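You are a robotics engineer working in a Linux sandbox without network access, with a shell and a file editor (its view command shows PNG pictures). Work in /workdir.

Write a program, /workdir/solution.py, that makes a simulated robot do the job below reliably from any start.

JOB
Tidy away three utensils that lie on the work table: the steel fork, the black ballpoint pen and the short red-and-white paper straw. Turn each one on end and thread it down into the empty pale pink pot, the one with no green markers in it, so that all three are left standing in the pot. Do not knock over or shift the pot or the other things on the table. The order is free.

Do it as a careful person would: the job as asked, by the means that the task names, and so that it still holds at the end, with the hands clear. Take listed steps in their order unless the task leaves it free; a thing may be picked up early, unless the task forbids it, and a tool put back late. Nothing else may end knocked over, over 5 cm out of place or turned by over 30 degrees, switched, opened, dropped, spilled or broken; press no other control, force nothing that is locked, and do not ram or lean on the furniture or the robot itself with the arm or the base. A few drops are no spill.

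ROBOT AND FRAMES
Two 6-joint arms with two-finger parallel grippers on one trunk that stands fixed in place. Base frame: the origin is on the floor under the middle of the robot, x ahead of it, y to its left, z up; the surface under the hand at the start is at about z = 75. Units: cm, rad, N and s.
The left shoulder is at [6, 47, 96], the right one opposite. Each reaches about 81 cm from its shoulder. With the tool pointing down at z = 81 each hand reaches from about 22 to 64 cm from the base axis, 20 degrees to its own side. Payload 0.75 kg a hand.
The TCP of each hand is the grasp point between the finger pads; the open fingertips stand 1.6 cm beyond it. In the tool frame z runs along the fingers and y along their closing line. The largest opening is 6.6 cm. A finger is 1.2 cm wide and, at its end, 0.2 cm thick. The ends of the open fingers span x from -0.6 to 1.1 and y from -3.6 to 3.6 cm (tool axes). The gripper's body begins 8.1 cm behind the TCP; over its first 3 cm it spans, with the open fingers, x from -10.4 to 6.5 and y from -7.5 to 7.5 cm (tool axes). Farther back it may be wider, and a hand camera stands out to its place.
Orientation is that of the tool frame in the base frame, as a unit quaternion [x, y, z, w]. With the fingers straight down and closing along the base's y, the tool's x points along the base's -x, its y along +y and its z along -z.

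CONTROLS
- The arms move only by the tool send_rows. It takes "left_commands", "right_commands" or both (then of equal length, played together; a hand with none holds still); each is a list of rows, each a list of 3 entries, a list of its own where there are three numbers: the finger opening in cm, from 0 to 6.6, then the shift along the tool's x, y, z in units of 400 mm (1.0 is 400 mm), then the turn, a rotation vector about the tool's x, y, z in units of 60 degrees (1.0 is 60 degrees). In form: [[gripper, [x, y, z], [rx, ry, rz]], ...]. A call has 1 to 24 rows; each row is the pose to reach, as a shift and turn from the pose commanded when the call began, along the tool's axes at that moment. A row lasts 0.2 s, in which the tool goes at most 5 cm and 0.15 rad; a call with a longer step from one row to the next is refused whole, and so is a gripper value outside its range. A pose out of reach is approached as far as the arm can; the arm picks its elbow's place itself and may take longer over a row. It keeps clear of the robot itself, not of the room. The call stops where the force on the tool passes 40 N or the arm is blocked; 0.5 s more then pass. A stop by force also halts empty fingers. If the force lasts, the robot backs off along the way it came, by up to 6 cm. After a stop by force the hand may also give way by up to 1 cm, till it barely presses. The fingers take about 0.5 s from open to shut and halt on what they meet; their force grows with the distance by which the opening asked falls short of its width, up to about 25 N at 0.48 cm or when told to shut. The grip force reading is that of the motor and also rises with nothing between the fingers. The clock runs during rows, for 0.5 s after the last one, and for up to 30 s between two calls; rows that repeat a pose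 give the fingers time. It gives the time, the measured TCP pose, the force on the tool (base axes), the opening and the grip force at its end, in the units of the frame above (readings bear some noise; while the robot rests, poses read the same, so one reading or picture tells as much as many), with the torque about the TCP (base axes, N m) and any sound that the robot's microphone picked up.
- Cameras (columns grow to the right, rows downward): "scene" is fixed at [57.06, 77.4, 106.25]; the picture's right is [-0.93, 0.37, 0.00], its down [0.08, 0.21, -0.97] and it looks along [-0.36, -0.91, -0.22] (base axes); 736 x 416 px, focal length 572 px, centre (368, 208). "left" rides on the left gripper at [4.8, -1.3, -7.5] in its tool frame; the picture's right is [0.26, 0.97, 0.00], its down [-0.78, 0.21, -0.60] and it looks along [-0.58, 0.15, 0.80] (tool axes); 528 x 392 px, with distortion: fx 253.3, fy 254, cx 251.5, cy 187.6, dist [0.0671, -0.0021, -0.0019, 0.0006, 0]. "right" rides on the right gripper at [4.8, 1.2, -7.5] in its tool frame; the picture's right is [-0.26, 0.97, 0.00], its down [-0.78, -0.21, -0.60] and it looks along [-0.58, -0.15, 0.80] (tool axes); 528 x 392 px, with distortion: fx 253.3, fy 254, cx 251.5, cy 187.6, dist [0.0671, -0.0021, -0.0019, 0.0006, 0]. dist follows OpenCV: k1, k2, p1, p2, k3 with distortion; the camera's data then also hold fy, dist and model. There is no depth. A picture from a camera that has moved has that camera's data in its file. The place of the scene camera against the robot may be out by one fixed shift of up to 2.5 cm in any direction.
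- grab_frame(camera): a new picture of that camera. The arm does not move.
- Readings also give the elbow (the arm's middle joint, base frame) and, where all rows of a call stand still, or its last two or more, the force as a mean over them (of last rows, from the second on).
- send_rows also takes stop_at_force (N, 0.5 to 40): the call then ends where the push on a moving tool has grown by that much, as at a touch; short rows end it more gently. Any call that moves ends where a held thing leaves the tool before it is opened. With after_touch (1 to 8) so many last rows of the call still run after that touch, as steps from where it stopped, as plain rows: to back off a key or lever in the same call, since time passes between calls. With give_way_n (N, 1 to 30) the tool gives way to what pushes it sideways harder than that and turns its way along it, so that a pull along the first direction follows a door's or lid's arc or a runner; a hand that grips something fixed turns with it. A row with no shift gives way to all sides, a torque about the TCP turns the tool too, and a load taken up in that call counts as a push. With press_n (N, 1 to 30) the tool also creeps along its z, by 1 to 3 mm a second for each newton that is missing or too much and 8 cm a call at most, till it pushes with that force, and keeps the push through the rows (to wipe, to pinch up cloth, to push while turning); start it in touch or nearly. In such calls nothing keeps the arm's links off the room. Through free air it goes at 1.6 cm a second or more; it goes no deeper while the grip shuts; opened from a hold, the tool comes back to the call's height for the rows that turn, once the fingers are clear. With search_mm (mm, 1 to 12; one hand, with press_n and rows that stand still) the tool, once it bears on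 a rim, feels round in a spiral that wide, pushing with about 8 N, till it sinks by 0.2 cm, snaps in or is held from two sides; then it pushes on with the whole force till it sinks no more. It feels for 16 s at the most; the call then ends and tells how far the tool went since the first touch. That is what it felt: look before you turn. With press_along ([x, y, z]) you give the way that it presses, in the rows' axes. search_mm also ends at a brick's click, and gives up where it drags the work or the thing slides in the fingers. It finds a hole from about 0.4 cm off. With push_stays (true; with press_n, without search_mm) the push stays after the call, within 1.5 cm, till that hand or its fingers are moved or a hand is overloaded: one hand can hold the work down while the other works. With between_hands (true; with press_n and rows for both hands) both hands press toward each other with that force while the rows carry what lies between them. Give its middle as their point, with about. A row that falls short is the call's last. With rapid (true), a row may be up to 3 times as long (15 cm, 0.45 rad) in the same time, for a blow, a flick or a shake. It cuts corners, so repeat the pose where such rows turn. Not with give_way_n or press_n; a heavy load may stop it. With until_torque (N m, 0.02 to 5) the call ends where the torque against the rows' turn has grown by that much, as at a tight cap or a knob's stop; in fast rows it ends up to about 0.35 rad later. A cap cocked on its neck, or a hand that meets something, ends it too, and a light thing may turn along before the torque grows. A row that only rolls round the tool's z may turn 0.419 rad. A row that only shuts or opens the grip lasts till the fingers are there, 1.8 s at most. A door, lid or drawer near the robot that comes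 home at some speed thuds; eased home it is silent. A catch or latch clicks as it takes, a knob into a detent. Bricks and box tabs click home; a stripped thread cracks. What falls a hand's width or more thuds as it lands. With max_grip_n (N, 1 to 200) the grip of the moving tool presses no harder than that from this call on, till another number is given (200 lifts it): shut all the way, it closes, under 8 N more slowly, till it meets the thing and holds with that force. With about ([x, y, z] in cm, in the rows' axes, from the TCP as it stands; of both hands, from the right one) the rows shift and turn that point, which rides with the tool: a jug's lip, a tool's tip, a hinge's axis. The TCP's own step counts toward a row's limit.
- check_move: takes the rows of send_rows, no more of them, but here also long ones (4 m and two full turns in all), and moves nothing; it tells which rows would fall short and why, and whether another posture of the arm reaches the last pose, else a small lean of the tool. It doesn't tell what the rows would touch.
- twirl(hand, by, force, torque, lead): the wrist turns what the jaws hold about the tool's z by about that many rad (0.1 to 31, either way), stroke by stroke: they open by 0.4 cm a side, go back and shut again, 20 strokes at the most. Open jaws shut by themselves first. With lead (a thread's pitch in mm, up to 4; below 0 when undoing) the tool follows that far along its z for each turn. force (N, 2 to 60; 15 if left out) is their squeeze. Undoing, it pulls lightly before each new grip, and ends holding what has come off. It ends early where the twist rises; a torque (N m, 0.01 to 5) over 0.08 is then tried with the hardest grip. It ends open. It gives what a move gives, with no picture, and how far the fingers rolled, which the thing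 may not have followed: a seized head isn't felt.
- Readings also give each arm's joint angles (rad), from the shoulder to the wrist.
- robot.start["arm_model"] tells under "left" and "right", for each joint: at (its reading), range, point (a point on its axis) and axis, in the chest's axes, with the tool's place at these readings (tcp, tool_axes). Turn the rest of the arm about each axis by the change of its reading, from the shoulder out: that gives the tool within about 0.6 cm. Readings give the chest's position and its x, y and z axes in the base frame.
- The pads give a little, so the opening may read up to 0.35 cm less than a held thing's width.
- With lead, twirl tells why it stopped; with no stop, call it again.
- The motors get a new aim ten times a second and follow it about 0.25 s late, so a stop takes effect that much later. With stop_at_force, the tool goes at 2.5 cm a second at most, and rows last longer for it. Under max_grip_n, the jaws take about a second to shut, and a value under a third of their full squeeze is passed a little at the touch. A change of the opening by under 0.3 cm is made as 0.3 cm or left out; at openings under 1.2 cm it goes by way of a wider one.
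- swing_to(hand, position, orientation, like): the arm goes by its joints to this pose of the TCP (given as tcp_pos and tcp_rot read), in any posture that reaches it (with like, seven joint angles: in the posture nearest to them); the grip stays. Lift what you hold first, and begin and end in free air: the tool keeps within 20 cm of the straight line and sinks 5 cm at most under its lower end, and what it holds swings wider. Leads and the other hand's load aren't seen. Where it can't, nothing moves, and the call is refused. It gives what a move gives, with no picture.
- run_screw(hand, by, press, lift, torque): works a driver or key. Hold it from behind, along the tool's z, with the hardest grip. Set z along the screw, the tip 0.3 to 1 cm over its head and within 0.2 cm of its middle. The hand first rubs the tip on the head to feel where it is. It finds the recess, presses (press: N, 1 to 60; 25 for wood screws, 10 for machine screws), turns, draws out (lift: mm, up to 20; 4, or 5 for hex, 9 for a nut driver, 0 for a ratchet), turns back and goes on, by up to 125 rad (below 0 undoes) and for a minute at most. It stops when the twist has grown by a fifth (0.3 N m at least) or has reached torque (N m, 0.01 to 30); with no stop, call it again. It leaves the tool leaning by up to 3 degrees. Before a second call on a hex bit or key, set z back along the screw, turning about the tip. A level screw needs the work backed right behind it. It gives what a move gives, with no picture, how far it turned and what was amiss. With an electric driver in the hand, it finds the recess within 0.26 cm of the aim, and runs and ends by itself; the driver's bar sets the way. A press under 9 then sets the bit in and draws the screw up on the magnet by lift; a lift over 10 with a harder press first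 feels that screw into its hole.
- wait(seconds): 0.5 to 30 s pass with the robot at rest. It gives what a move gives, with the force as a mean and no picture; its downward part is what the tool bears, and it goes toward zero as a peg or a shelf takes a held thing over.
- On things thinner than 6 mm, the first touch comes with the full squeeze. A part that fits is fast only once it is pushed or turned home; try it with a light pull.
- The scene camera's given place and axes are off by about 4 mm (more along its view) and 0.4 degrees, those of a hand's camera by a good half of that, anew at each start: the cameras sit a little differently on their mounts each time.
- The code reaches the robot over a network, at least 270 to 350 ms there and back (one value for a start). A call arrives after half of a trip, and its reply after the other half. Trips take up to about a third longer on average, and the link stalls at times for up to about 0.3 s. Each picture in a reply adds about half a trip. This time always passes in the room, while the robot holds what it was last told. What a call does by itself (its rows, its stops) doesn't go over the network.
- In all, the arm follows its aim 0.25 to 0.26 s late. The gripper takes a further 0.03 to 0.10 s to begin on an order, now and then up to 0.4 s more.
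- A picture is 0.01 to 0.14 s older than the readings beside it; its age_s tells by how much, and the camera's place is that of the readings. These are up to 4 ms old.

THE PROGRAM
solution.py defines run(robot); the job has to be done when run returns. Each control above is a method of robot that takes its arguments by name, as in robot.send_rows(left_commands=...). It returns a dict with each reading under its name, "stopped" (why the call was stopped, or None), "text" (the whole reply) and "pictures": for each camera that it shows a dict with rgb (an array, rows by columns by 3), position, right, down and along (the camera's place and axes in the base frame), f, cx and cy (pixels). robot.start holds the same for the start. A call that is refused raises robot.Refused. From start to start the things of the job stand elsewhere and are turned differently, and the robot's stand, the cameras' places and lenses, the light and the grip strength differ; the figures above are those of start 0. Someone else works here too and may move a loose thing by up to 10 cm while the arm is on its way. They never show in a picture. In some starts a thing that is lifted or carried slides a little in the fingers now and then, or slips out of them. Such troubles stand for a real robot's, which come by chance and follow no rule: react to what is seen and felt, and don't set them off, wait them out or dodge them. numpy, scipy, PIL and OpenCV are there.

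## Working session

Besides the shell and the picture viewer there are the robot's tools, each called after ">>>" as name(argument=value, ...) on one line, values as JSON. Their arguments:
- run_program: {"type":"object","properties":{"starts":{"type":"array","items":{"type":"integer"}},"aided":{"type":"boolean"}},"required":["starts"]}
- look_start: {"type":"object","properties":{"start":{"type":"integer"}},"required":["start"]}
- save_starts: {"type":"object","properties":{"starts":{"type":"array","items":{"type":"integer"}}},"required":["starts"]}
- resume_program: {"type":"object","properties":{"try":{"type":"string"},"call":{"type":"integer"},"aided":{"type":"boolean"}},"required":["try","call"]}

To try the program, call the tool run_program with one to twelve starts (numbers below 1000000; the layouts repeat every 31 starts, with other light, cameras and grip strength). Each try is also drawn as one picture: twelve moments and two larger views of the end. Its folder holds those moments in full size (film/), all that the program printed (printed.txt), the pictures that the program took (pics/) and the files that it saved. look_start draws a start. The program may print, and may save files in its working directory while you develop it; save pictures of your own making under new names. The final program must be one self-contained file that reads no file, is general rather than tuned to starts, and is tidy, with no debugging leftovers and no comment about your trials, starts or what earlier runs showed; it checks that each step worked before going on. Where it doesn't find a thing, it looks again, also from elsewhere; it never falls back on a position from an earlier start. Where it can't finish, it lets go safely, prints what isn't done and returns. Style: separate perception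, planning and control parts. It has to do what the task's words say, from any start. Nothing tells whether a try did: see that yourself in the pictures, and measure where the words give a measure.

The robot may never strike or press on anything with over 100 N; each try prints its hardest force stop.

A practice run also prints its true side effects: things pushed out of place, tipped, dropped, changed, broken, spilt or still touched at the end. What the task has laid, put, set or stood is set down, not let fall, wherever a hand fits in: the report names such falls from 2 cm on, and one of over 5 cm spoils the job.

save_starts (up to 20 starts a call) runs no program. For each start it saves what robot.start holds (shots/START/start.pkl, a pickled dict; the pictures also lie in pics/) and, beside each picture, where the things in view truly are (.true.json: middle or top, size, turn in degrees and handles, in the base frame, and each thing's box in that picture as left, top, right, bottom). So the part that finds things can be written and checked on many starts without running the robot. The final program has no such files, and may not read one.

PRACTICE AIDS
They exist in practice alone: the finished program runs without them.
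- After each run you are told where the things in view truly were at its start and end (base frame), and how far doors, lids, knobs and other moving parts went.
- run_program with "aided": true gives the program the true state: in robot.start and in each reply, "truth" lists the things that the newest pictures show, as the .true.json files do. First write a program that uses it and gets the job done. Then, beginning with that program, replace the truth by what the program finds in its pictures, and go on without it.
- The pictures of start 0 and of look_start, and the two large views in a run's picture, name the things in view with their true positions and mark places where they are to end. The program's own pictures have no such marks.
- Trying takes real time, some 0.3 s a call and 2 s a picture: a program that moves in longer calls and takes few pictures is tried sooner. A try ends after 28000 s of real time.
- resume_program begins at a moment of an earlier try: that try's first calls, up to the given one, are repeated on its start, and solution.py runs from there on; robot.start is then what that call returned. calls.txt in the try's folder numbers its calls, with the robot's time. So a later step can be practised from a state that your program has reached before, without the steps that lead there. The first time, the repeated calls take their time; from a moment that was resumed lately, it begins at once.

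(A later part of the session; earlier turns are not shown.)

```bash
cd /workdir; cat src/d_plan.py
```

```text
# ============================================================================
# Planning
# ============================================================================

def box_points(xs, ys, zs, spacing=1.5):
    return np.array(list(itertools.product(
        *(np.linspace(low, high, math.ceil((high - low) / spacing) + 1) for low, high in (xs, ys, zs)))))


BODY = np.vstack([box_points((-3.0, 3.0), (-7.5, 7.5), (-10.5, -7.5)),        # rail
                  box_points((3.5, 6.5), (-2.8, 2.8), (-10.5, -7.2)),         # camera
                  box_points((-10.4, -4.4), (-2.8, 2.8), (-14.0, -8.1), 3),   # block opposite
                  box_points((-3.5, 3.5), (-3.5, 3.5), (-23.0, -13.0), 3.5)])  # wrist
SKEWS = np.radians([0, -10, 10, -20, 20, -30, 30, -40, 40])


@functools.lru_cache(maxsize=None)
def finger_points(gap):
    """Points on both fingers and between them, in the tool frame."""
    hulls = finger_hulls(gap)
    edges = np.vstack([np.linspace(hulls[0][:4], hulls[0][4:], 7).reshape(-1, 3), hulls[2], hulls[4]])
    return np.vstack([edges * [1, share, 1] for share in (1, 0.4, -0.4, -1)])


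def shortfall(value, wanted):
    return max(0.0, 1 - value / wanted) ** 2


@dataclass
class Scene:
    """What is known of the table."""
    pot: np.ndarray = None                          # middle of the rim
    lying: dict = field(default_factory=dict)       # rods by kind
    standing: dict = field(default_factory=dict)
    clutter: np.ndarray = None                      # over TableMap.AREA: where there is no bare table
    elbow_room: np.ndarray = None                   # and the distance to what may be tall

    def set_clutter(self, covered, tall):
        """Take in the clutter masks, without the pot and its shadow."""
        if self.pot is not None:
            x, y = TableMap.AREA.mesh()
            tall = tall & (np.hypot(x - self.pot[0], y - self.pot[1]) > 13)
        self.clutter = covered
        self.elbow_room = cv2.distanceTransform(np.uint8(~tall), cv2.DIST_L2, 5) * TableMap.AREA.cell

    def clearance(self, points, ignore=None):
        """Least distance from points to the robot's stand, the pot and the utensils."""
        nearest = np.hypot(np.maximum(points[:, 0] - PLINTH_FRONT_X, 0),
                           np.maximum(points[:, 2] - PLINTH_TOP_Z, 0))
        for x, y, radius in COLUMNS:
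            nearest = np.minimum(nearest, np.hypot(points[:, 0] - x, points[:, 1] - y) - radius)
        if self.pot is not None:
            radius = np.hypot(*(points - self.pot)[:, :2].T)
            across = np.maximum(np.maximum(radius - POT_RADIUS, POT_BORE - radius), 0)
            nearest = np.minimum(nearest, np.hypot(across, np.maximum(points[:, 2] - POT_RIM_Z, 0)))
        for rod in [*self.lying.values(), *self.standing.values()]:
            if rod.kind != ignore:
                nearest = np.minimum(nearest, rod.distance(points) - rod.kind.radius)
        return nearest.min()

    def hand_clearance(self, pose, gap, ignore=None):
        body = pose.apply(BODY)
        if np.any(self.covered(body) & (body[:, 2] < CLUTTER_Z + 0.6)):
            return 0.0
        return min(self.clearance(np.vstack([body, pose.apply(finger_points(gap))]), ignore),
                   body[:, 2].min() - TABLE_Z)

    def covered(self, points):
        if self.clutter is None:
            return np.zeros(len(points), bool)
        return TableMap.AREA.lookup(self.clutter, points)

    def crowding(self, pose):
        """The cost of having the hand's body low over other things, or close to tall ones."""
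        body = pose.apply(BODY)
        overhang = np.mean(self.covered(body) * np.clip((TABLE_Z + 18 - body[:, 2]) / 12, 0, 1))
        room = np.hypot(TableMap.AREA.lookup(self.elbow_room, body), np.maximum(body[:, 2] - TALL_Z, 0))
        return 6 * overhang + 20 * shortfall(room.min(), 5.0)

    def move_pot(self, centre):
        """Put the pot, with what stands in it, where it is seen."""
        self.standing = {kind: rod.shifted(centre - self.pot) for kind, rod in self.standing.items()}
        self.pot = centre

    def summit(self):
        """Height of the pot with what stands in it."""
        return max([POT_RIM_Z] + [rod.head[2] for rod in self.standing.values()])


@dataclass
class Move:
    """A pose for one hand, the utensil's place in that hand, and how awkward it is."""
    side: str
    pose: Pose
    cargo: Rod
    cost: float


class Planner:
    EMPTY_FLOOR = TABLE_Z + 18      # lowest point of an empty hand on its way
    LADEN_FLOOR = TABLE_Z + 11      # and of a hand with its utensil
    FOOT_GAP = 0.9                  # between foot and pot floor when the fingers open
    RELEASE = 2.6                   # finger gap for letting go
    SHIFT_COST = 7.0                # of laying a utensil somewhere else first

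    def __init__(self, table, scene):
        self.table, self.scene = table, scene

    def slack(self, side, *poses):
        arm = self.table.arms[side]
        return min(arm.slack(self.table.readings(side, pose)) for pose in poses)

    def outward(self, side, point):
        return azimuth(point - self.table.arms[side].shoulder)

    def within_reach(self, side, pose):
        """The pose, drawn toward the shoulder if it lies too far out."""
        arm = self.table.arms[side]
        for _ in range(30):
            if arm.stretch(pose) > 1.5:
                break
            pose = pose.shifted(-heading(self.outward(side, pose.p - arm.hand * pose.R[:, 2])))
        return pose

    # ---- grasps ----

    def grasp(self, side, rod, lean, skew=0.0, hold=None, backward=False):
        """Fingertips on the surface astride a lying rod, leaning toward its foot.

        With a skew the fingers stand askew to the rod and turn it as they close.
        """
        kind = rod.kind
        hold = hold or kind.hold
        along = azimuth(rod.footward)
        spot = rod.foot - hold * heading(along) - kind.rise(0) * UP
        axes = tool_axes(along + skew + math.pi * backward, lean)
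        pose = Pose(spot - axes @ lowest_tip(axes), axes)
        foot = spot + hold * heading(along + skew) + kind.rise(0) * UP
        cargo = Rod(kind, foot, foot + kind.length * unit(spot + kind.rise(hold) * UP - foot))
        cost = self._stance_cost(side, pose, kind) + kind.stiffness * (skew / rad(15)) ** 2
        return Move(side, pose, cargo.carried_by(pose.inverse()), cost)

    def lift(self, pose, cargo):
        """Poses that raise a grasped rod, drawing it out from under the plinth first."""
        rod = cargo.carried_by(pose)
        under = PLINTH_FRONT_X + 1.5 - min(rod.foot[0], rod.head[0])
        if under <= 0:
            return [pose.shifted(3 * UP)]
        out = under * heading(0)
        return [pose.shifted(0.4 * UP), pose.shifted(out + 0.4 * UP), pose.shifted(out + 3 * UP)]

    def _stance_cost(self, side, pose, kind):
        slack = self.slack(side, pose, pose.shifted(4 * UP))
        clearance = self.scene.hand_clearance(pose, kind.opening, ignore=kind) if slack > 0.01 else 0
        if clearance < 0.6:
            return math.inf
        return 14 * shortfall(clearance, 3.5) + 4 * shortfall(slack, 0.3) + self.scene.crowding(pose)

    def pick(self, rod, sides=SIDES):
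        """The grasp that is best together with the insertion it leads to; its cost is that of both."""
        rods = [rod, rod.reversed()] if rod.kind.reversible else [rod]
        options = []
        for side, way, lean, skew in itertools.product(sides, rods, range(40, 4, -5), SKEWS):
            grasp = self.grasp(side, way, rad(lean), skew)
            grasp.cost += ((lean - 35) / 20) ** 2
            options.append((grasp, lean))
        best, onward = None, {}
        for grasp, lean in sorted(options, key=lambda option: option[0].cost):
            if grasp.cost >= (best.cost if best else math.inf):
                break
            if (grasp.side, lean) not in onward:
                onward[grasp.side, lean] = self.insertion(grasp.side, grasp.cargo)
            if onward[grasp.side, lean]:
                grasp.cost += onward[grasp.side, lean].cost
                best = grasp if not best or grasp.cost < best.cost else best
        return best

    def fetch(self, rod):
        """The grasp to make, with a set-down pose if the rod has to be laid elsewhere first; or None."""
        grasp = self.pick(rod)
        if grasp is None or grasp.cost > self.SHIFT_COST + 4:
            shift = self.shift(rod)
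            if shift and (grasp is None or shift[0].cost < grasp.cost):
                return shift
        return grasp and (grasp, None)

    def shift(self, rod):
        """A grasp and a set-down that bring the rod to a better place, or None."""
        kind = rod.kind
        holds = (0.5, 0.3, 0.7) if kind.reversible else (kind.hold / kind.length, 0.42, 0.3)
        grasps = []
        for side, lean, skew, hold, backward in itertools.product(
                SIDES, (-30, -20, -10, 0, 5, 10, 20, 30, 40), SKEWS, holds, (False, True)):
            grasps.append(self.grasp(side, rod, rad(lean), skew, hold * kind.length, backward))
            grasps[-1].cost += ((lean - 10) / 40) ** 2 + 4 * abs(hold - holds[0])
        grasps.sort(key=lambda grasp: grasp.cost)
        usual = {side: self.insertion(side, self.grasp(side, rod, rad(35)).cargo) for side in SIDES}
        usual = {side: move.cost for side, move in usual.items() if move}
        best = None
        for side in SIDES:
            grasp = next(grasp for grasp in grasps if grasp.side == side)
            if not usual or grasp.cost == math.inf:
                continue
            for cost, place in self._free_places(rod):
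                cost += grasp.cost + self.SHIFT_COST
                if best and cost + min(usual.values()) >= best[0].cost:
                    break
                turn = rot_z(azimuth(place.footward) - azimuth(grasp.cargo.carried_by(grasp.pose).footward))
                axes = turn @ grasp.pose.R
                pose = Pose(place.foot - axes @ grasp.cargo.foot, axes)
                cost += self._stance_cost(side, pose, kind)
                if cost < math.inf:
                    cost += min(self.grasp(other, place, rad(35)).cost + usual[other] for other in usual)
                if cost < (best[0].cost if best else math.inf):
                    best = Move(side, grasp.pose, grasp.cargo, cost), pose
        return best

    def _free_places(self, rod):
        """Places on the bare table for a rod, as (cost, rod), the nearest first."""
        kind, places = rod.kind, []
        for dx, dy, turn in itertools.product(range(-24, 25, 4), range(-24, 25, 4), range(-180, 180, 30)):
            place = Rod.lying(kind, rod.middle + (dx, dy, 0), azimuth(-rod.footward) + rad(turn))
            places.append((math.hypot(dx, dy) / 12 + abs(turn) / 120, place))
        for cost, place in sorted(places, key=lambda entry: entry[0]):
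            points = place.points()
            if not self.scene.covered(points).any() and self.scene.clearance(points, ignore=kind) > 4:
                yield cost, place

    # ---- insertions ----

    def insertion(self, side, cargo):
        """The best pose with the utensil threaded into the pot, or None.

        The fingers lean toward the pot from its side; the utensil's head leans away from them.
        """
        scene, kind = self.scene, cargo.kind
        down = cargo.footward
        crook = math.atan2(-down[0], down[2])
        depth = POT_RIM_Z - POT_FLOOR_Z
        best = None
        for turn, tilt in itertools.product(np.radians(sorted(range(-180, 180, 15), key=abs)),
                                            np.radians([16, 10, 22, 28])):
            lean = crook - tilt
            if not 0 <= lean <= rad(60):
                continue
            axes = tool_axes(turn + math.pi, -lean)
            slant = axes @ down
            centred = scene.pot + slant * (depth - self.FOOT_GAP) / -slant[2] * [0.5, 0.5, 1]
            middle = Pose(centred - axes @ cargo.foot, axes)
            base_cost = (((tilt - rad(16)) / rad(10)) ** 2 + (max(0, lean - rad(42)) / rad(10)) ** 2
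                         + (turn / rad(70)) ** 2)
            if best and base_cost >= best.cost:
                continue
            outside = self.hover(middle, cargo), self.standoff(side, middle, cargo)
            slack = self.slack(side, middle, *outside)
            if slack < 0.03 or min(scene.hand_clearance(pose, 1.0, kind) for pose in outside) < 2:
                continue
            base_cost += 4 * shortfall(slack, 0.3)
            for ahead, aside in itertools.product((0, -0.6, 0.6), (0, -0.7, 0.7, -1.4, 1.4)):
                pose = middle.shifted(ahead * heading(turn) + aside * heading(turn + math.pi / 2))
                rod = cargo.carried_by(pose)
                inside = np.linspace(rod.foot, rod.foot - slant * depth / -slant[2], 10)
                to_wall = POT_BORE - kind.radius - np.hypot(*(inside - scene.pot)[:, :2].T).max()
                to_others = min([other.distance(rod.points(20)[2:]).min() - other.kind.radius - kind.radius
                                 for other in scene.standing.values()], default=9.0)
                cost = base_cost + 8 * shortfall(to_wall, 1.8) + 3 * shortfall(to_others, 1.0)
                if to_wall < 0.3 or (best and cost >= best.cost):
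                    continue
                clearance = scene.hand_clearance(pose, self.RELEASE, ignore=kind)
                cost += 10 * shortfall(clearance, 1.6) + scene.crowding(pose)
                if clearance > 0.1 and (not best or cost < best.cost):
                    best = Move(side, pose, cargo, cost)
        return best

    def hover(self, pose, cargo, height=None):
        """The pose drawn back along the utensil until its foot is at that height, or over everything."""
        rod = cargo.carried_by(pose)
        height = height or self.scene.summit() + 1.8
        return pose.shifted(rod.footward * (height - rod.foot[2]) / rod.footward[2])

    def standoff(self, side, pose, cargo, target=None):
        """Near the pot, from where the camera sees its place, or another target, beside the utensil."""
        target = self.scene.pot if target is None else target
        axes = tool_axes(azimuth(pose.R[:, 2]) + math.pi, -rad(25))
        eye = self.table.mount(side).p
        sight = axes @ (np.array([1.6, math.copysign(3.5, eye[1]), 1.6]) - eye)
        height = self.scene.summit() + 2.5 + (axes @ (eye - cargo.foot))[2]
        return Pose(target + sight * (height - POT_RIM_Z) / sight[2] - axes @ eye, axes)

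    # ---- looks and routes ----

    def look(self, side, point, facing, tilts=(15, 30, 45, 55), distances=(22, 26, 31)):
        """A pose from which the camera sees the point between the open fingertips, or None."""
        mount = self.table.mount(side)
        sight = unit(FINGERTIP - mount.p)
        dip = math.atan2(-sight[0], sight[2])
        for swing, tilt, distance in itertools.product((0, -20, 20, -45, 45, -90, 90, 180), tilts, distances):
            axes = tool_axes(facing + rad(swing), rad(tilt) - dip)
            pose = Pose(point - axes @ (mount.p + distance * sight), axes)
            if (self.slack(side, pose) > 0.08 and self.lowest(pose) > TABLE_Z + 6
                    and self.scene.hand_clearance(pose, OPEN) > 3):
                return pose
        return None

    @staticmethod
    def outline(pose, cargo=None):
        parts = [BODY, finger_points(1.0), cargo.points()] if cargo else [BODY, finger_points(OPEN)]
        return pose.apply(np.vstack(parts))

    def lowest(self, pose, cargo=None):
        return self.outline(pose, cargo)[:, 2].min()

    def clear_above(self, side, pose, cargo=None):
        """The pose raised until hand and utensil are over the pot and all in it."""
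        return self.within_reach(side, pose.shifted(max(0, self.scene.summit() + 2 - self.lowest(pose, cargo)) * UP))

    def route(self, side, begin, goal, cargo=None, floor=None):
        """Joint stops that lead up from one pose, across, and down to another."""
        floor = floor or (self.LADEN_FLOOR if cargo else self.EMPTY_FLOOR)
        for extra in range(0, 19, 3):
            tops = [self.within_reach(side, pose.shifted(max(0, floor + extra - self.lowest(pose, cargo)) * UP))
                    for pose in (begin, goal)]
            ends = [self.table.readings(side, pose) for pose in tops]
            outlines = [self.outline(self.table.true_pose(side, q), cargo) for q in np.linspace(*ends, 25)]
            if all(points[:, 2].min() > floor - 1.5 and self.scene.clearance(points) > 1.8 for points in outlines):
                break
        rise = [begin.toward(tops[0], share) for share in (0.25, 0.5, 0.75, 1)]
        fall = [tops[1].toward(goal, share) for share in (0, 0.25, 0.5, 0.75, 1)]
        return [self.table.readings(side, pose) for pose in rise + fall]
```

```bash
cd /workdir; cat src/e_control.py; cat src/f_job.py
```

```text
# ============================================================================
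# Control
# ============================================================================

class Setback(Exception):
    """A step did not work out; the job may try again."""


class Hand:
    """Moves one arm to true poses, allowing for its reading errors and joint friction."""

    def __init__(self, robot, side, table):
        self.robot, self.side, self.table = robot, side, table
        self.arm = table.arms[side]
        self.opening = OPEN
        self.cargo = None           # the utensil it holds, in the tool frame
        self.source = None          # the pose at which it took that
        self.slipped = False        # whether that has left the fingers
        self.offset = np.zeros(3)   # true place as last seen, less that reckoned from the joints
        self._read(robot.start)
        self.aim = self.read_pose   # commanded pose, in the readings' terms

    def _read(self, reply):
        side = self.side
        self.q = np.array(reply[side + "_joint angles"])[Kinematics.JOINTS]
        self.gap = reply[side + "_finger_gap"]
        self.read_pose = Pose(np.array(reply[side + "_tcp_pos"]),
                              Rotation.from_quat(reply[side + "_tcp_rot"]).as_matrix())

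    @property
    def pose(self):
        return self.table.true_pose(self.side, self.q).shifted(self.offset)

    def joints_for(self, pose):
        return self.table.readings(self.side, pose.shifted(-self.offset))

    def picture(self, search=None):
        """A new view; with a search radius it is also tied into the table map."""
        view = self.table.view(self.robot.grab_frame(camera=self.side)["pictures"][self.side], self.side, self.gap)
        if search:
            self.table.add(view, search)
        self.offset = view.tool.p - self.table.true_pose(self.side, self.q).p
        return view

    def synchronise(self):
        """Make the commanded pose known by swinging to the pose that is read. Needs free air."""
        self.aim = self.read_pose
        try:
            self._read(self.robot.swing_to(hand=self.side, position=self.aim.p.tolist(),
                                           orientation=Rotation.from_matrix(self.aim.R).as_quat().tolist(),
                                           like=np.insert(self.q, 2, 0.0).tolist()))
        except self.robot.Refused:
            pass

    def _send(self, poses, **options):
        """Play commanded poses as rows."""
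        for first in range(0, len(poses), 24):
            batch = poses[first:first + 24]
            rows = [[self.opening, (self.aim.local(pose.p) / 40).tolist(),
                     (rotvec(self.aim.R.T @ pose.R) / rad(60)).tolist()] for pose in batch]
            try:
                reply = self.robot.send_rows(**{self.side + "_commands": rows}, **options)
            except self.robot.Refused as refusal:
                raise Setback(f"a move of the {self.side} arm was refused: {refusal}")
            self._read(reply)
            self.aim = self.read_pose if reply["stopped"] else batch[-1]
            if reply["stopped"]:
                self.slipped = self.slipped or "left the tool" in reply["stopped"]
                raise Setback(f"the {self.side} arm was stopped: {reply['stopped']}")

    def _lags(self, q):
        """How far the command is ahead of a joint that moves down, and up, its range."""
        elbow, wrist, tool = self.arm.links(q)
        out = heading(self.arm.sense * q[0])
        upper, hand = (elbow - self.arm.shoulder) @ out, (tool.p - wrist) @ out
        return (1e-3 * np.array([-2.3, -25 - 0.9 * upper - 0.3 * hand, -17, -2.1, -4.5, -3]),
                1e-3 * np.array([2.9, 4.5 - 0.3 * (upper + hand), 0.5 - 0.25 * hand, 4.3, 3.8, 3.9]))

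    def _rows(self, path, step):
        """Commanded poses along a dense joint path, each joint led by its friction."""
        lead = self.arm.joints(self.aim) - self.q
        poses, last = [], self.aim
        for k, (before, q) in enumerate(zip(path, path[1:]), 1):
            lead = np.clip(lead + 10 * (q - before), *self._lags(q))
            pose = self.arm.pose(np.clip(q + lead, self.arm.low, self.arm.high))
            distance, angle = last.apart(pose)
            share = max(distance / step, angle / min(0.06 * step, 0.15))
            if share >= 0.85 or k == len(path) - 1:
                count = max(1, math.ceil(max(distance / 4.8, angle / 0.147, share / 1.3)))
                poses += [last.toward(pose, (n + 1) / count) for n in range(count)]
                last = pose
        return poses

    def follow(self, stops, step=3.5, rest=1):
        """Go through joint readings, straight in joint space between them."""
        path = [self.q]
        for stop in stops:
            count = max(1, math.ceil(np.abs(stop - path[-1]).max() / 0.005))
            path += list(np.linspace(path[-1], stop, count + 1)[1:])
        poses = self._rows(path, step)
        self._send(poses + poses[-1:] * rest)

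    def line(self, *goals, step=1.5):
        """Go straight from one true pose to the next."""
        stops, begin = [], self.pose
        for goal in goals:
            distance, angle = begin.apart(goal)
            count = max(1, math.ceil(max(distance / 1.0, angle / 0.05)))
            stops += [self.joints_for(begin.toward(goal, (k + 1) / count)) for k in range(count)]
            begin = goal
        self.follow(stops, step)

    def trim(self, goal, point=FINGERTIP, tolerance=0.2, tries=2):
        """Work off what is left of a tool point's way to where a true pose puts it."""
        for _ in range(tries):
            if np.linalg.norm(self.pose.apply(point) - goal.apply(point)) < tolerance:
                break
            miss = self.joints_for(goal) - self.q
            command = self.arm.joints(self.aim)
            low, high = self._lags(self.q)
            slack = np.where(miss > 0, np.maximum(high - command + self.q, 0), np.minimum(low - command + self.q, 0))
            self.nudge(self.arm.pose(command + miss + 0.85 * slack * (np.abs(miss) > 0.0025)))

    def nudge(self, aim, step=0.8):
        """Move the commanded pose itself."""
        distance, angle = self.aim.apart(aim)
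        count = max(1, math.ceil(max(distance / step, angle / 0.1)))
        self._send([self.aim.toward(aim, (k + 1) / count) for k in range(count)] + [aim])

    def touch_down(self, goal, hover):
        """Set the fingertips on the surface, or a hair over it; tells whether they got down to the goal."""
        tip = lowest_tip(goal.R)
        arrival = self._feel(goal, tip)
        surface = self.read_pose.apply(tip)[2]
        if not hover:
            self.nudge(arrival)
        else:
            self._ease(tip)
            if self.read_pose.apply(tip)[2] > surface + 0.22:
                return self.touch_down(goal, hover=False)
        return (self.pose.apply(tip) - goal.apply(tip))[2] < 0.8

    def _feel(self, goal, tip, step=0.15):
        """Go down in small steps until the tip stays put for longer than friction alone explains.

        Gives the command that brought it there.
        """
        self.line(goal.shifted(2 * UP), goal.shifted(0.6 * UP), step=0.6)
        arrival, stalls = self.aim, 0
        while stalls < 3 and (self.pose.apply(tip) - goal.apply(tip))[2] > -0.8:
            before = self.read_pose.apply(tip)[2]
            self.nudge(self.aim.shifted(-step * UP))
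            sank = before - self.read_pose.apply(tip)[2] > 0.35 * step
            arrival, stalls = (self.aim, 0) if sank else (arrival, stalls + 1)
        return arrival

    def _ease(self, tip, rise=0.1):
        """Leave the big joints to their friction and raise the tip a hair with the wrist."""
        low, high = self._lags(self.q)
        heights = [self.arm.pose(self.q + change).apply(tip)[2] for change in 1e-3 * np.eye(7, 6, -1)]
        slopes = (np.array(heights[1:]) - heights[0]) / 1e-3 * [0, 0, 0, 1, 1, 0]
        turn = rise * slopes / max(slopes @ slopes, 25.0)
        lead = np.where(np.abs(turn) > 0.001, np.where(turn > 0, high, low), (low + high) / 2)
        self.nudge(self.arm.pose(self.q + turn + lead), step=3.0)

    def clasp(self, cargo, source):
        """Shut the fingers on a utensil; tells whether they hold it, and opens them again if not."""
        self.cargo, self.source, self.slipped = cargo, source, False
        self.grip(0, rows=6, max_grip_n=cargo.kind.squeeze)
        if not self.holds():
            self.release(cargo.kind.opening)
        return self.cargo is not None

    def release(self, opening):
        """Open the fingers; gives the place of what they held."""
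        rod, self.cargo = self.cargo.carried_by(self.pose), None
        self.grip(opening, rows=5)
        return rod

    def holds(self):
        """Whether the finger gap is that of its utensil."""
        return self.cargo.kind.gaps[0] < self.gap < self.cargo.kind.gaps[1]

    def grip(self, opening, rows=3, **options):
        self.opening = float(opening)
        self._send([self.aim] * rows, **options)


# ============================================================================
# The job
# ============================================================================

class Job:
    ORDER = (STRAW, PEN, FORK)      # the shortest first, while the fingers still have room at the rim
    TRIES = 5
    PARK = (28, 50, 106, 0, 0)      # x, y, z, facing and lean in degrees, for the left hand
    SURVEY = ((32, 42, 104, 0, -15), (32, 22, 104, 0, -20), (32, 3, 103, 0, -10), (44, 8, 101, -20, 5),
              (46, 22, 100, -90, -10), (42, 30, 102, -170, -30), (44, 24, 100, 80, -15))
    SURVEY_SHIFTS = ((0, 0), (5, 7), (-3, -5))

    def __init__(self, robot):
        arms = {side: Kinematics(robot.start, side) for side in SIDES}
        self.table = TableMap(robot.start, arms)
        self.hands = {side: Hand(robot, side, self.table) for side in SIDES}
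        self.scene = Scene()
        self.planner = Planner(self.table, self.scene)
        self.out = set(SIDES)       # hands that are not parked
        self.leads = {}             # by kind: places that are worth a close look
        self.doubted = {}           # by kind: a place that looked empty from between the fingers
        self.laid = {}              # by kind: where a hand has just set it down
        self.sweeps = 0

    # ---- getting about ----

    @staticmethod
    def station(side, x, y, z, facing, lean):
        mirror = 1 if side == "left" else -1
        return Pose(np.array([x, mirror * y, z], float), tool_axes(mirror * rad(facing), rad(lean)))

    def park(self, side):
        if side in self.out:
            hand = self.hands[side]
            hand.follow(self.planner.route(side, hand.pose, self.station(side, *self.PARK)))
            self.out.discard(side)

    def go(self, side, goal, floor=None):
        """Take one hand to a pose, with the other one parked."""
        for other in self.out - {side}:
            self.park(other)
        self.out.add(side)
        hand = self.hands[side]
        hand.follow(self.planner.route(side, hand.pose, goal, hand.cargo, floor), step=2.5 if hand.cargo else 3.5)

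    # ---- looking ----

    def look_from(self, side, pose, search=0.9):
        self.hands[side].opening = OPEN
        self.go(side, pose)
        return self.hands[side].picture(search)

    def looks(self, point, side=None, facing=None, **options):
        """Close views of a point, each from somewhere else; that hand and that direction first."""
        side = side or SIDES[int(point[1] < 0)]
        sides = sorted(SIDES, key=lambda other: other != side)
        for side, swing in itertools.product(sides, (0, 70)):
            angle = self.planner.outward(side, point) if facing is None else facing
            pose = self.planner.look(side, point, angle + rad(swing), **options)
            if pose is not None:
                yield self.look_from(side, pose)

    def survey(self):
        """Look the whole table over, each time from other places, and note what may be where."""
        dx, dy = self.SURVEY_SHIFTS[self.sweeps % len(self.SURVEY_SHIFTS)]
        views = [self.look_from(side, self.station(side, x + dx, y + dy, *rest), 0.9 if self.sweeps else 5.0)
                 for side in SIDES for x, y, *rest in self.SURVEY]
        if not self.sweeps:
            self.table.rebuild()
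        self.sweeps += 1
        leads = {kind: [rod for _, rod in find_lying(kind, views)[:4]]
                 for kind in self.ORDER if kind not in self.scene.standing}
        self.scene.lying = {kind: rods[0] for kind, rods in leads.items() if rods}
        if not any(self.sight_pot(view, centre) for _, centre in find_pot(views)
                   for view in itertools.islice(self.looks_into(centre), 2)):
            raise Setback("the empty pot was not found")
        self.scene.set_clutter(*find_clutter(views))
        self.leads = leads

    def looks_into(self, centre, side=None, facing=None):
        return self.looks(centre, side, facing, tilts=(0, 15, 30, 45))

    def sight_pot(self, view, near):
        """Bring the pot's place up to date if the view shows it."""
        sightings = find_pot([view], near)
        if not sightings or sightings[0][0] < SURE:
            return False
        self.scene.move_pot(sightings[0][1])
        return True

    def inspect_pot(self, kinds, side=None, facing=None):
        """Look into the pot until these utensils have been seen standing in it; tells if they were."""
        unseen = set(kinds)
        for view in itertools.islice(self.looks_into(self.scene.pot, side, facing), 3):
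            if self.sight_pot(view, self.scene.pot):
                for kind in unseen | set(self.scene.standing):
                    fit, rod = find_standing(kind, self.scene.pot, view)
                    if fit > SURE:
                        self.scene.standing[kind] = rod
                        unseen.discard(kind)
            if not unseen:
                break
        for kind in unseen:
            self.scene.standing.pop(kind, None)
        return not unseen

    def confirm(self, rod):
        """A plan to fetch the utensil that close looks show at or near a place; or None."""
        kind = rod.kind
        for _ in range(3):
            plan = self.planner.fetch(rod)
            side, facing = (plan[0].side, azimuth(-plan[0].pose.R[:, 0])) if plan else (None, None)
            spot = rod.middle - 0.15 * kind.length * heading(facing) if plan else rod.middle
            view = next(self.looks(spot, side, facing), None)
            sightings = find_lying(kind, [view], rod.middle) if view else []
            laid = self.laid.pop(kind, None)
            if not sightings:
                return None
            fit, seen = sightings[0]
            if np.linalg.norm(seen.middle - rod.middle) < 2.5 and (fit > SURE or laid):
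                self.scene.lying[kind] = seen if fit > SURE else laid
                return self.planner.fetch(self.scene.lying[kind])
            rod = seen
        return None

    def locate(self, kind):
        """A plan to fetch the utensil from where it lies now; None if it turns out to stand in the pot."""
        if not self.leads.get(kind):
            self.survey()
        while self.leads[kind]:
            plan = self.confirm(self.leads[kind].pop(0))
            if plan:
                self.leads[kind] = [self.scene.lying[kind]]
                return plan
        self.scene.lying.pop(kind, None)
        if not self.inspect_pot([kind]):
            raise Setback("it was not found where a hand can take it")
        return None

    # ---- handling ----

    def take(self, grasp):
        hand, kind = self.hands[grasp.side], grasp.cargo.kind
        above = grasp.pose.shifted(2.2 * UP)
        hand.opening = kind.opening
        self.go(grasp.side, grasp.pose.shifted(4 * UP), floor=TABLE_Z + 6)
        hand.line(above, step=1.0)
        hand.trim(above)
        rod, doubted = self.scene.lying[kind], self.doubted.pop(kind, None)
        looked_twice = doubted is not None and np.linalg.norm(doubted.middle - rod.middle) < 1
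        if not looked_twice and presence(rod, hand.picture()) < SURE:
            self.doubted[kind] = rod
            raise Setback("it seems to have been moved")
        if not self.touch_down(hand, grasp.pose):
            raise Setback("the fingers came down on something")
        along = grasp.cargo.footward
        miss = grasp.pose.apply(FINGERTIP) - hand.pose.apply(FINGERTIP)
        if not hand.clasp(grasp.cargo.shifted(along * (miss @ grasp.pose.R @ along)), grasp.pose):
            raise Setback("the fingers missed it")
        self.scene.lying.pop(kind)
        hand.line(*self.planner.lift(hand.pose, hand.cargo), step=1.0)
        self.check_grip(hand)

    def touch_down(self, hand, pose):
        """Over cards the fingertips stay just clear, so as not to drag them."""
        tips = pose.apply([FINGERTIP + (0, y, 0) for y in (-2, 0, 2)])
        return hand.touch_down(pose, hover=self.scene.covered(tips).any())

    @staticmethod
    def check_grip(hand):
        if not hand.holds():
            raise Setback("it is no longer between the fingers")

    def lay(self, hand, pose):
        """Set the utensil down flat on the table."""
        self.go(hand.side, pose.shifted(3 * UP), floor=TABLE_Z + 6)
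        hand.trim(pose.shifted(3 * UP))
        held = hand.holds()
        self.touch_down(hand, pose)
        rod = hand.release(hand.cargo.kind.opening).on_table()
        self.scene.lying[rod.kind], self.leads[rod.kind] = rod, [rod]
        if held:
            self.laid[rod.kind] = rod
        hand.line(hand.pose.shifted(4 * UP), step=1.0)

    def sight_from_standoff(self, hand):
        """Carry the utensil upright to the pot and look where that is now; tells whether it was seen."""
        side, expected = hand.side, self.scene.pot
        move = self.planner.insertion(side, hand.cargo)
        for shift in ((0, 0, 0), (0, 7, 0), (0, -7, 0), (7, 0, 0), (-7, 0, 0)) if move else ():
            standoff = self.planner.standoff(side, move.pose, hand.cargo, expected + shift)
            if self.planner.slack(side, standoff) > 0:
                self.go(side, standoff)
                self.check_grip(hand)
                if self.sight_pot(hand.picture(), expected):
                    return True
        return False

    def aim(self, hand):
        """The pose that threads the utensil into the pot, planned after a look at it."""
        for _ in range(3):
            expected = self.scene.pot
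            if not self.sight_from_standoff(hand):
                break
            move = self.planner.insertion(hand.side, hand.cargo)
            if move and np.linalg.norm(self.scene.pot - expected) < 2:
                return move.pose
        raise Setback("no way into the pot was found")

    def thread(self, hand):
        """Thread the utensil down into the pot, let go, and see that it stands."""
        pose = self.aim(hand)
        mouth = self.planner.hover(pose, hand.cargo, POT_RIM_Z + 1.0)
        hand.line(self.planner.hover(pose, hand.cargo).shifted(1.0 * UP), mouth)
        hand.trim(mouth, hand.cargo.foot, 0.3)
        self.check_grip(hand)
        hand.line(pose, step=1.0)
        rod = hand.release(self.planner.RELEASE)
        self.scene.standing[rod.kind] = rod
        self.leads[rod.kind] = []
        hand.line(hand.pose.shifted(-6 * pose.R[:, 2] + 2 * UP))
        if not self.inspect_pot([rod.kind], hand.side, azimuth(-pose.R[:, 0])):
            raise Setback("it is not seen standing in the pot")

    def stow(self, kind):
        """Put a utensil into the pot, or lay it where it is easier to take."""
        plan = self.locate(kind)
        if plan:
            grasp, set_down = plan
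            self.take(grasp)
            if set_down:
                self.lay(self.hands[grasp.side], set_down)
            else:
                self.thread(self.hands[grasp.side])

    def recover(self, hand):
        """Back away upward, and lay down what is still held where it came from."""
        if hand.cargo and hand.slipped:
            rod = hand.release(self.planner.RELEASE)
            self.leads[rod.kind] = [rod.on_table()]
        hand.line(self.planner.clear_above(hand.side, hand.pose, hand.cargo))
        hand.synchronise()
        if hand.cargo:
            self.lay(hand, hand.source)

    def attempt(self, what, action, *arguments):
        """An action's result; or None after a setback, with the hands free and empty again."""
        try:
            return action(*arguments)
        except Setback as setback:
            print(f"{what}: {setback}")
        for side in sorted(self.out):
            for _ in range(3):
                try:
                    self.recover(self.hands[side])
                    break
                except Setback as setback:
                    print(f"backing off: {setback}")
        return None

    def park_both(self):
        for hand in sorted(self.hands.values(), key=lambda hand: -abs(hand.pose.p[1])):
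            self.park(hand.side)
        return True

    def run(self):
        for hand in self.hands.values():
            hand.synchronise()
        self.attempt("parking", self.park_both)
        for _ in range(2):
            for kind, _ in itertools.product(self.ORDER, range(self.TRIES)):
                if kind not in self.scene.standing:
                    self.attempt(kind.name, self.stow, kind)
            if len(self.scene.standing) == len(self.ORDER) and self.attempt("pot", self.inspect_pot, self.ORDER):
                break
        for _ in range(2):
            if self.attempt("parking", self.park_both):
                break
        missing = [kind.name for kind in self.ORDER if kind not in self.scene.standing]
        print(f"Not seen standing in the pot: {', '.join(missing)}." if missing else "All three stand in the pot.")


def run(robot):
    Job(robot).run()
```

```bash
cd /workdir; cat exp/dev.py lib/summ.py lib/data.py lib/t20.py lib/t22.py; ls runs | tail -30
```

```text
# ---- development harness ----
import pickle, time
np.set_printoptions(suppress=True, linewidth=200, precision=2)
LOG=[]; NOTES=open('notes.txt','w'); SPY=[None]
TRUE_NAMES={'straw':'paper straw','pen':'ballpoint pen','fork':'fork'}
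def note(*a):
    print('%3d'%SPY[0].n,*a,file=NOTES,flush=True)
class Spy:
    def __init__(s,robot): s.robot=robot; s.start=robot.start; s.Refused=robot.Refused; s.truth={}; s.when={}; s.n=0; SPY[0]=s; s.see(robot.start); s.last=None
    def see(s,r):
        for t in r.get('truth') or []:
            if True:
                old=s.truth.get(t['name'])
                s.truth[t['name']]=t; s.when[t['name']]=s.n
                if t['name'] not in ('fork','ballpoint pen','paper straw','pen pot','instruction card','record card','used glove','jigger'): continue
                if old and t['name'] not in TRUE_NAMES.values() and 'centre' in t and np.linalg.norm(np.subtract(old['centre'],t['centre']))>0.25: note('MOVED',t['name'],old['centre'],t['centre'])
                if old and t['name'] in TRUE_NAMES.values() and max(old['centre'][2],t['centre'][2])<77 and np.linalg.norm(np.subtract(old['centre'],t['centre']))>1.0: note('MOVED',t['name'],old['centre'],t['centre'],old.get('yaw'),t.get('yaw'))
    def __getattr__(s,name):
        def call(**kw):
            r=getattr(s.robot,name)(**kw); s.n+=1; s.see(r); s.last=r
            if name=='grab_frame':
                pic=dict(r['pictures'][kw['camera']])
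                LOG.append(dict(n=s.n,cam=kw['camera'],pic=pic,truth=dict(s.truth),when=dict(s.when),gap=getattr(s,'gaps',{}).get(kw['camera'],6.6)))
            elif 'left_finger_gap' in r: s.gaps={k:r[k+'_finger_gap'] for k in SIDES}
            if s.n>520: raise SystemExit('too long')
            if r.get('stopped'): note(name,'STOPPED',r['stopped'])
            if r.get('sound') or 'sound' in r.get('text','').lower(): note(name,'SOUND',[l for l in r['text'].split('\n') if 'sound' in l.lower()])
            return r
        return call
def brief(t): return t and (t['centre'],t.get('yaw'),t.get('tilt'),t.get('foot_top_z'))
def held(hand,tag):
    s=SPY[0]; cargo=hand.cargo; name=TRUE_NAMES[cargo.kind.name]; t=s.truth.get(name)
    if LOG: LOG[-1].update(tag=tag,kind=cargo.kind.name,cargo=(cargo.foot,cargo.head))
    if t is None or s.when[name]<s.n: note('  ',tag,'gap',hand.gap); return
    rod=cargo.carried_by(hand.pose)
    note('  ',tag,'gap',hand.gap,'true-pred(tool)',hand.pose.R.T@(np.array(t['centre'])-rod.middle),'tilt',t.get('tilt'),'pred %.0f'%math.degrees(math.asin(-rod.footward[2])),'foot z',t['foot_top_z'][0],'pred %.1f'%rod.foot[2])
def wrap_method(cls,name):
    def deco(f):
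        old=getattr(cls,name)
        setattr(cls,name,lambda self,*a,**k: f(old,self,*a,**k))
    return deco
@wrap_method(Hand,'picture')
def _(old,self,search=None):
    v=old(self,search); LOG[-1].update(search=search,tool=(v.tool.p,v.tool.R),camera=(v.camera.p,v.camera.R),view=v if search else None)
    if self.cargo: held(self,'carry')
    return v
STEPS=[]
@wrap_method(Hand,'nudge')
def _(old,self,aim,**k):
    tip=lowest_tip(self.read_pose.R); a=self.read_pose.apply(tip); old(self,aim,**k); STEPS.append(self.read_pose.apply(tip)-a)
@wrap_method(Hand,'touch_down')
def _(old,self,goal,hover):
    STEPS.clear(); r=old(self,goal,hover); tip=lowest_tip(goal.R)
    note('  touch',np.array(STEPS)[:-1,2],'ease' if hover else 'back',STEPS[-1],'miss',self.pose.apply(tip)-goal.apply(tip)); return r
@wrap_method(Hand,'grip')
def _(old,self,opening,**k):
    old(self,opening,**k)
    if opening==0: note('  closed',self.gap)
@wrap_method(Hand,'release')
def _(old,self,opening):
    if SPY[0].truth: self.picture()
    return old(self,opening)
@wrap_method(Job,'take')
def _(old,self,grasp):
    note('grasp',grasp.cargo.kind.name,grasp.side,'lean %.0f cost %.1f'%(math.degrees(math.asin(-grasp.pose.R[2,0])),grasp.cost)); old(self,grasp)
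    if SPY[0].truth: self.hands[grasp.side].picture()
@wrap_method(Job,'lay')
def _(old,self,hand,pose): note('lay',pose.p); old(self,hand,pose)
@wrap_method(Job,'aim')
def _(old,self,hand):
    pose=old(self,hand)
    note('  insert turn %.0f lean %.0f' % (math.degrees(azimuth(pose.R[:, 2])), math.degrees(math.acos(-pose.R[2, 2]))))
    return pose
_fl,_fs,_fp,_pr=find_lying,find_standing,find_pot,presence
def find_lying(kind,views,near=None):
    f=_fl(kind,views,near); t=SPY[0].truth.get(TRUE_NAMES[kind.name]); LOG[-1].update(tag='look',kind=kind.name)
    note('  lying',kind.name,np.array([x for x,_ in f[:3]]),f[0][1].middle[:2] if f else None,t and t['centre']); return f
def find_standing(kind,pot,view):
    f=_fs(kind,pot,view); LOG[-1].update(tag='inspect'); note('  standing',kind.name,'%.2f'%f[0],f[1].middle,brief(SPY[0].truth.get(TRUE_NAMES[kind.name]))); return f
def find_pot(views,near=None):
    f=_fp(views,near); t=SPY[0].truth.get('pen pot'); note('  pot',np.array([x for x,_ in f]),f[0][1][:2] if f else None,t and t['centre']); return f
def presence(rod,view):
    f=_pr(rod,view); LOG[-1].update(tag='above',kind=rod.kind.name); note('  presence %.2f'%f); return f
MAIN=[lambda robot: Job(robot).run()]
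def run(robot):
    robot=Spy(robot)
    try: MAIN[0](robot)
    finally:
        for e in LOG:
            v=e.pop('view',None)
            if v is not None: e.update(tool=(v.tool.p,v.tool.R),camera=(v.camera.p,v.camera.R))
        start={k:v for k,v in robot.start.items()}
        pickle.dump(LOG,open('log.pkl','wb')); pickle.dump(start,open('start.pkl','wb'))
import sys,glob,re,os
for d in sorted(glob.glob('/workdir/runs/%s_*'%sys.argv[1]),key=lambda d:int(d.split('start')[1])):
    n=int(d.split('start')[1]); print('==',os.path.basename(d),'layout',n%31,'|',' / '.join(l.strip() for l in open(d+'/printed.txt')))
    if not os.path.exists(d+'/notes.txt'): continue
    L=open(d+'/notes.txt').read().split('\n'); out=[]
    for l in L:
        if 'grasp' in l: out.append('\n   '+re.sub(r'\s+',' ',l))
        elif 'presence' in l: out.append('p'+l.split()[-1])
        elif 'touch' in l: out.append('z'+re.findall(r'[-\d.]+',l.split('miss')[1])[2])
        elif 'closed' in l: out.append('g'+l.split()[-1])
        elif 'carry' in l and 'tilt' in l:
            m=re.search(r'tilt (\S+) pred (\S+) foot z (\S+) pred (\S+)',l); out.append('t%s/%s'%(m[1],m[2])+('(%+.1f)'%(float(m[3])-float(m[4]))))
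        elif 'insert' in l: out.append('ins'+l.split()[-1])
        elif re.match(r'\s*\d+\s+pot ',l): out.append('P'+(re.findall(r'\[([\d.]*)',l)[0] or '-'))
        elif 'standing' in l: out.append('S'+l.split()[2][0]+l.split()[3])
        elif re.match(r'\s*\d+\s+lying',l): out.append('L'+l.split()[2][0]+(re.findall(r'\[([\d.]*)',l)[0] or '-'))
        elif 'MOVED' in l or 'STOPPED' in l or 'SOUND' in l or ' lay ' in l: out.append('<<'+re.sub(r'\s+',' ',l)+'>>')
    print('  ',' '.join(out))
import pickle,glob,os,sys,time
for f in ('a_head','b_map'): exec(open(f'/workdir/src/{f}.py').read())
if os.path.exists('/workdir/src/c_find.py'): exec(open('/workdir/src/c_find.py').read())
import warnings; warnings.simplefilter('ignore')
np.set_printoptions(suppress=True,precision=2,linewidth=170)
TN={'straw':'paper straw','pen':'ballpoint pen','fork':'fork'}
def load(run):
    log=pickle.load(open(run+'/log.pkl','rb')); out=[]
    for i,e in enumerate(log):
        if 'camera' not in e: continue
        v=View(e['pic'],e['cam'],e['gap']); v.camera=Pose(*e['camera']); v.tool=Pose(*e['tool'])
        v.mask_fingers(v.tool.inverse().then(v.camera)); v.e=e; v.i=i; out.append(v)
    return out
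def true_rod(v,k):
    t=v.e['truth'].get(TN[k.name])
    if t is None: return None
    c=np.array(t['centre'],float); u=heading(rad(t['yaw'])); c[2]=t['foot_top_z'][0]+k.rise(0)
    return Rod(k,c+u*k.length/2,c-u*k.length/2)
def strip(v,rod,half=2.5,cell=0.05,z=None,extra=2):
    u=heading(azimuth(rod.footward)); n=np.cross(UP,u); L=rod.kind.length/2+extra
    a,b=np.meshgrid(np.arange(-L,L,cell),np.arange(-half,half,cell))
    P=rod.middle+a[...,None]*u+b[...,None]*n
    if z is not None: P[...,2]=z
    return np.uint8(np.nan_to_num(v.sample(v.rgb,P)))
def save(name,ims,cols,scale=1):
    h=max(i.shape[0] for i in ims); w=max(i.shape[1] for i in ims)
    ims=[np.pad(i if i.ndim==3 else np.dstack([i]*3),((0,h-i.shape[0]+2),(0,w-i.shape[1]+2),(0,0))) for i in ims]
    while len(ims)%cols: ims.append(np.zeros_like(ims[0]))
    im=np.vstack([np.hstack(ims[k:k+cols]) for k in range(0,len(ims),cols)])
    cv2.imwrite('/workdir/v/'+name,cv2.resize(np.uint8(im[...,::-1]),None,fx=scale,fy=scale,interpolation=cv2.INTER_AREA))
RUNS=sorted(glob.glob('/workdir/runs/00[89]_*'))
import json
def start_truth(s):
    th={}
    for c in ['scene','left','right']:
        for t in json.load(open(f'/workdir/shots/{s%31}/pics/000_{c}.true.json'))['things']: th.setdefault(t['name'],t)
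    return th
def talls(th):
    f=th['fork']; R=rot_z(rad(f['yaw']))[:2,:2]
    return {n:(R@(np.array(c)-[45.1,-8.5])+f['centre'][:2],r,h) for n,c,r,h in (('jigger',(67.3,-5.2),2.0,83.5),('glass',(74.1,24.6),4.25,91.4),('spray',(67.5,-29.4),1.6,85.6))}
exec(open('/workdir/lib/data.py').read())
V=[v for v in load('/workdir/runs/012_start71') if v.e.get('tag')=='inspect']
ims=[]
for v in V:
    pot=find_pot([v],np.array([28.7,3.3,POT_RIM_Z]))[0][1]
    fit,rod=find_standing(FORK,pot,[v]); im=v.rgb.copy()
    p=np.int32(v.pixels(rod.points(2))); cv2.line(im,tuple(p[0]),tuple(p[1]),(0,255,0),1); print(fit); ims.append(im)
V=[v for v in load('/workdir/runs/012_start63') if v.e.get('tag')=='carry' and v.gap<0.2]+[v for v in load('/workdir/runs/012_start73') if v.e.get('tag')=='carry' and 0.02<v.gap<0.2]+[v for v in load('/workdir/runs/012_start71') if v.e.get('tag')=='carry' and 0.02<v.gap<0.2]
ims+=[v.rgb for v in V]
save('a.png',ims,3,0.9)
exec(open('/workdir/lib/data.py').read())
ims=[]
for run in ['010_start35','010_start48','012_start63','012_start71','012_start73','009_start38','009_start61','009_start41']:
    V=[v for v in load('/workdir/runs/'+run)][:14]
    top=top_view(V,TableMap.AREA,TABLE_Z+0.5)
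    step = top - np.median(top[top[..., WARMTH] > np.nanmedian(top[..., WARMTH]) - 0.1], axis=0)
    cov,tall=find_clutter(V)
    im=np.dstack([cov*90]*3).astype(np.uint8); im[tall]=(200,0,0); im[step[...,CRIMSON]<-0.4]=(255,255,0); im[np.isnan(step[...,0])]=(0,0,60)
    for n,(p,r,h) in talls(start_truth(int(run.split('start')[1]))).items():
        c=np.int32(TableMap.AREA.cells(p)); cv2.circle(im,tuple(c),int(r),(0,255,0),1)
        if n=='glass': print(run,np.nanmin(step[c[1]-4:c[1]+5,c[0]-4:c[0]+5,CRIMSON]))
    ims.append(cv2.resize(im,None,fx=2.4,fy=2.4,interpolation=cv2.INTER_NEAREST))
save('a.png',ims,8,1)
011_start62
011_start63
011_start64
011_start65
011_start66
011_start67
011_start68
011_start69
011_start70
011_start71
011_start72
011_start73
012_start63
012_start71
012_start73
013_start63
013_start71
013_start73
014_start62
014_start63
014_start64
014_start65
014_start67
014_start68
014_start69
014_start70
014_start71
014_start72
014_start73
014_start74
```

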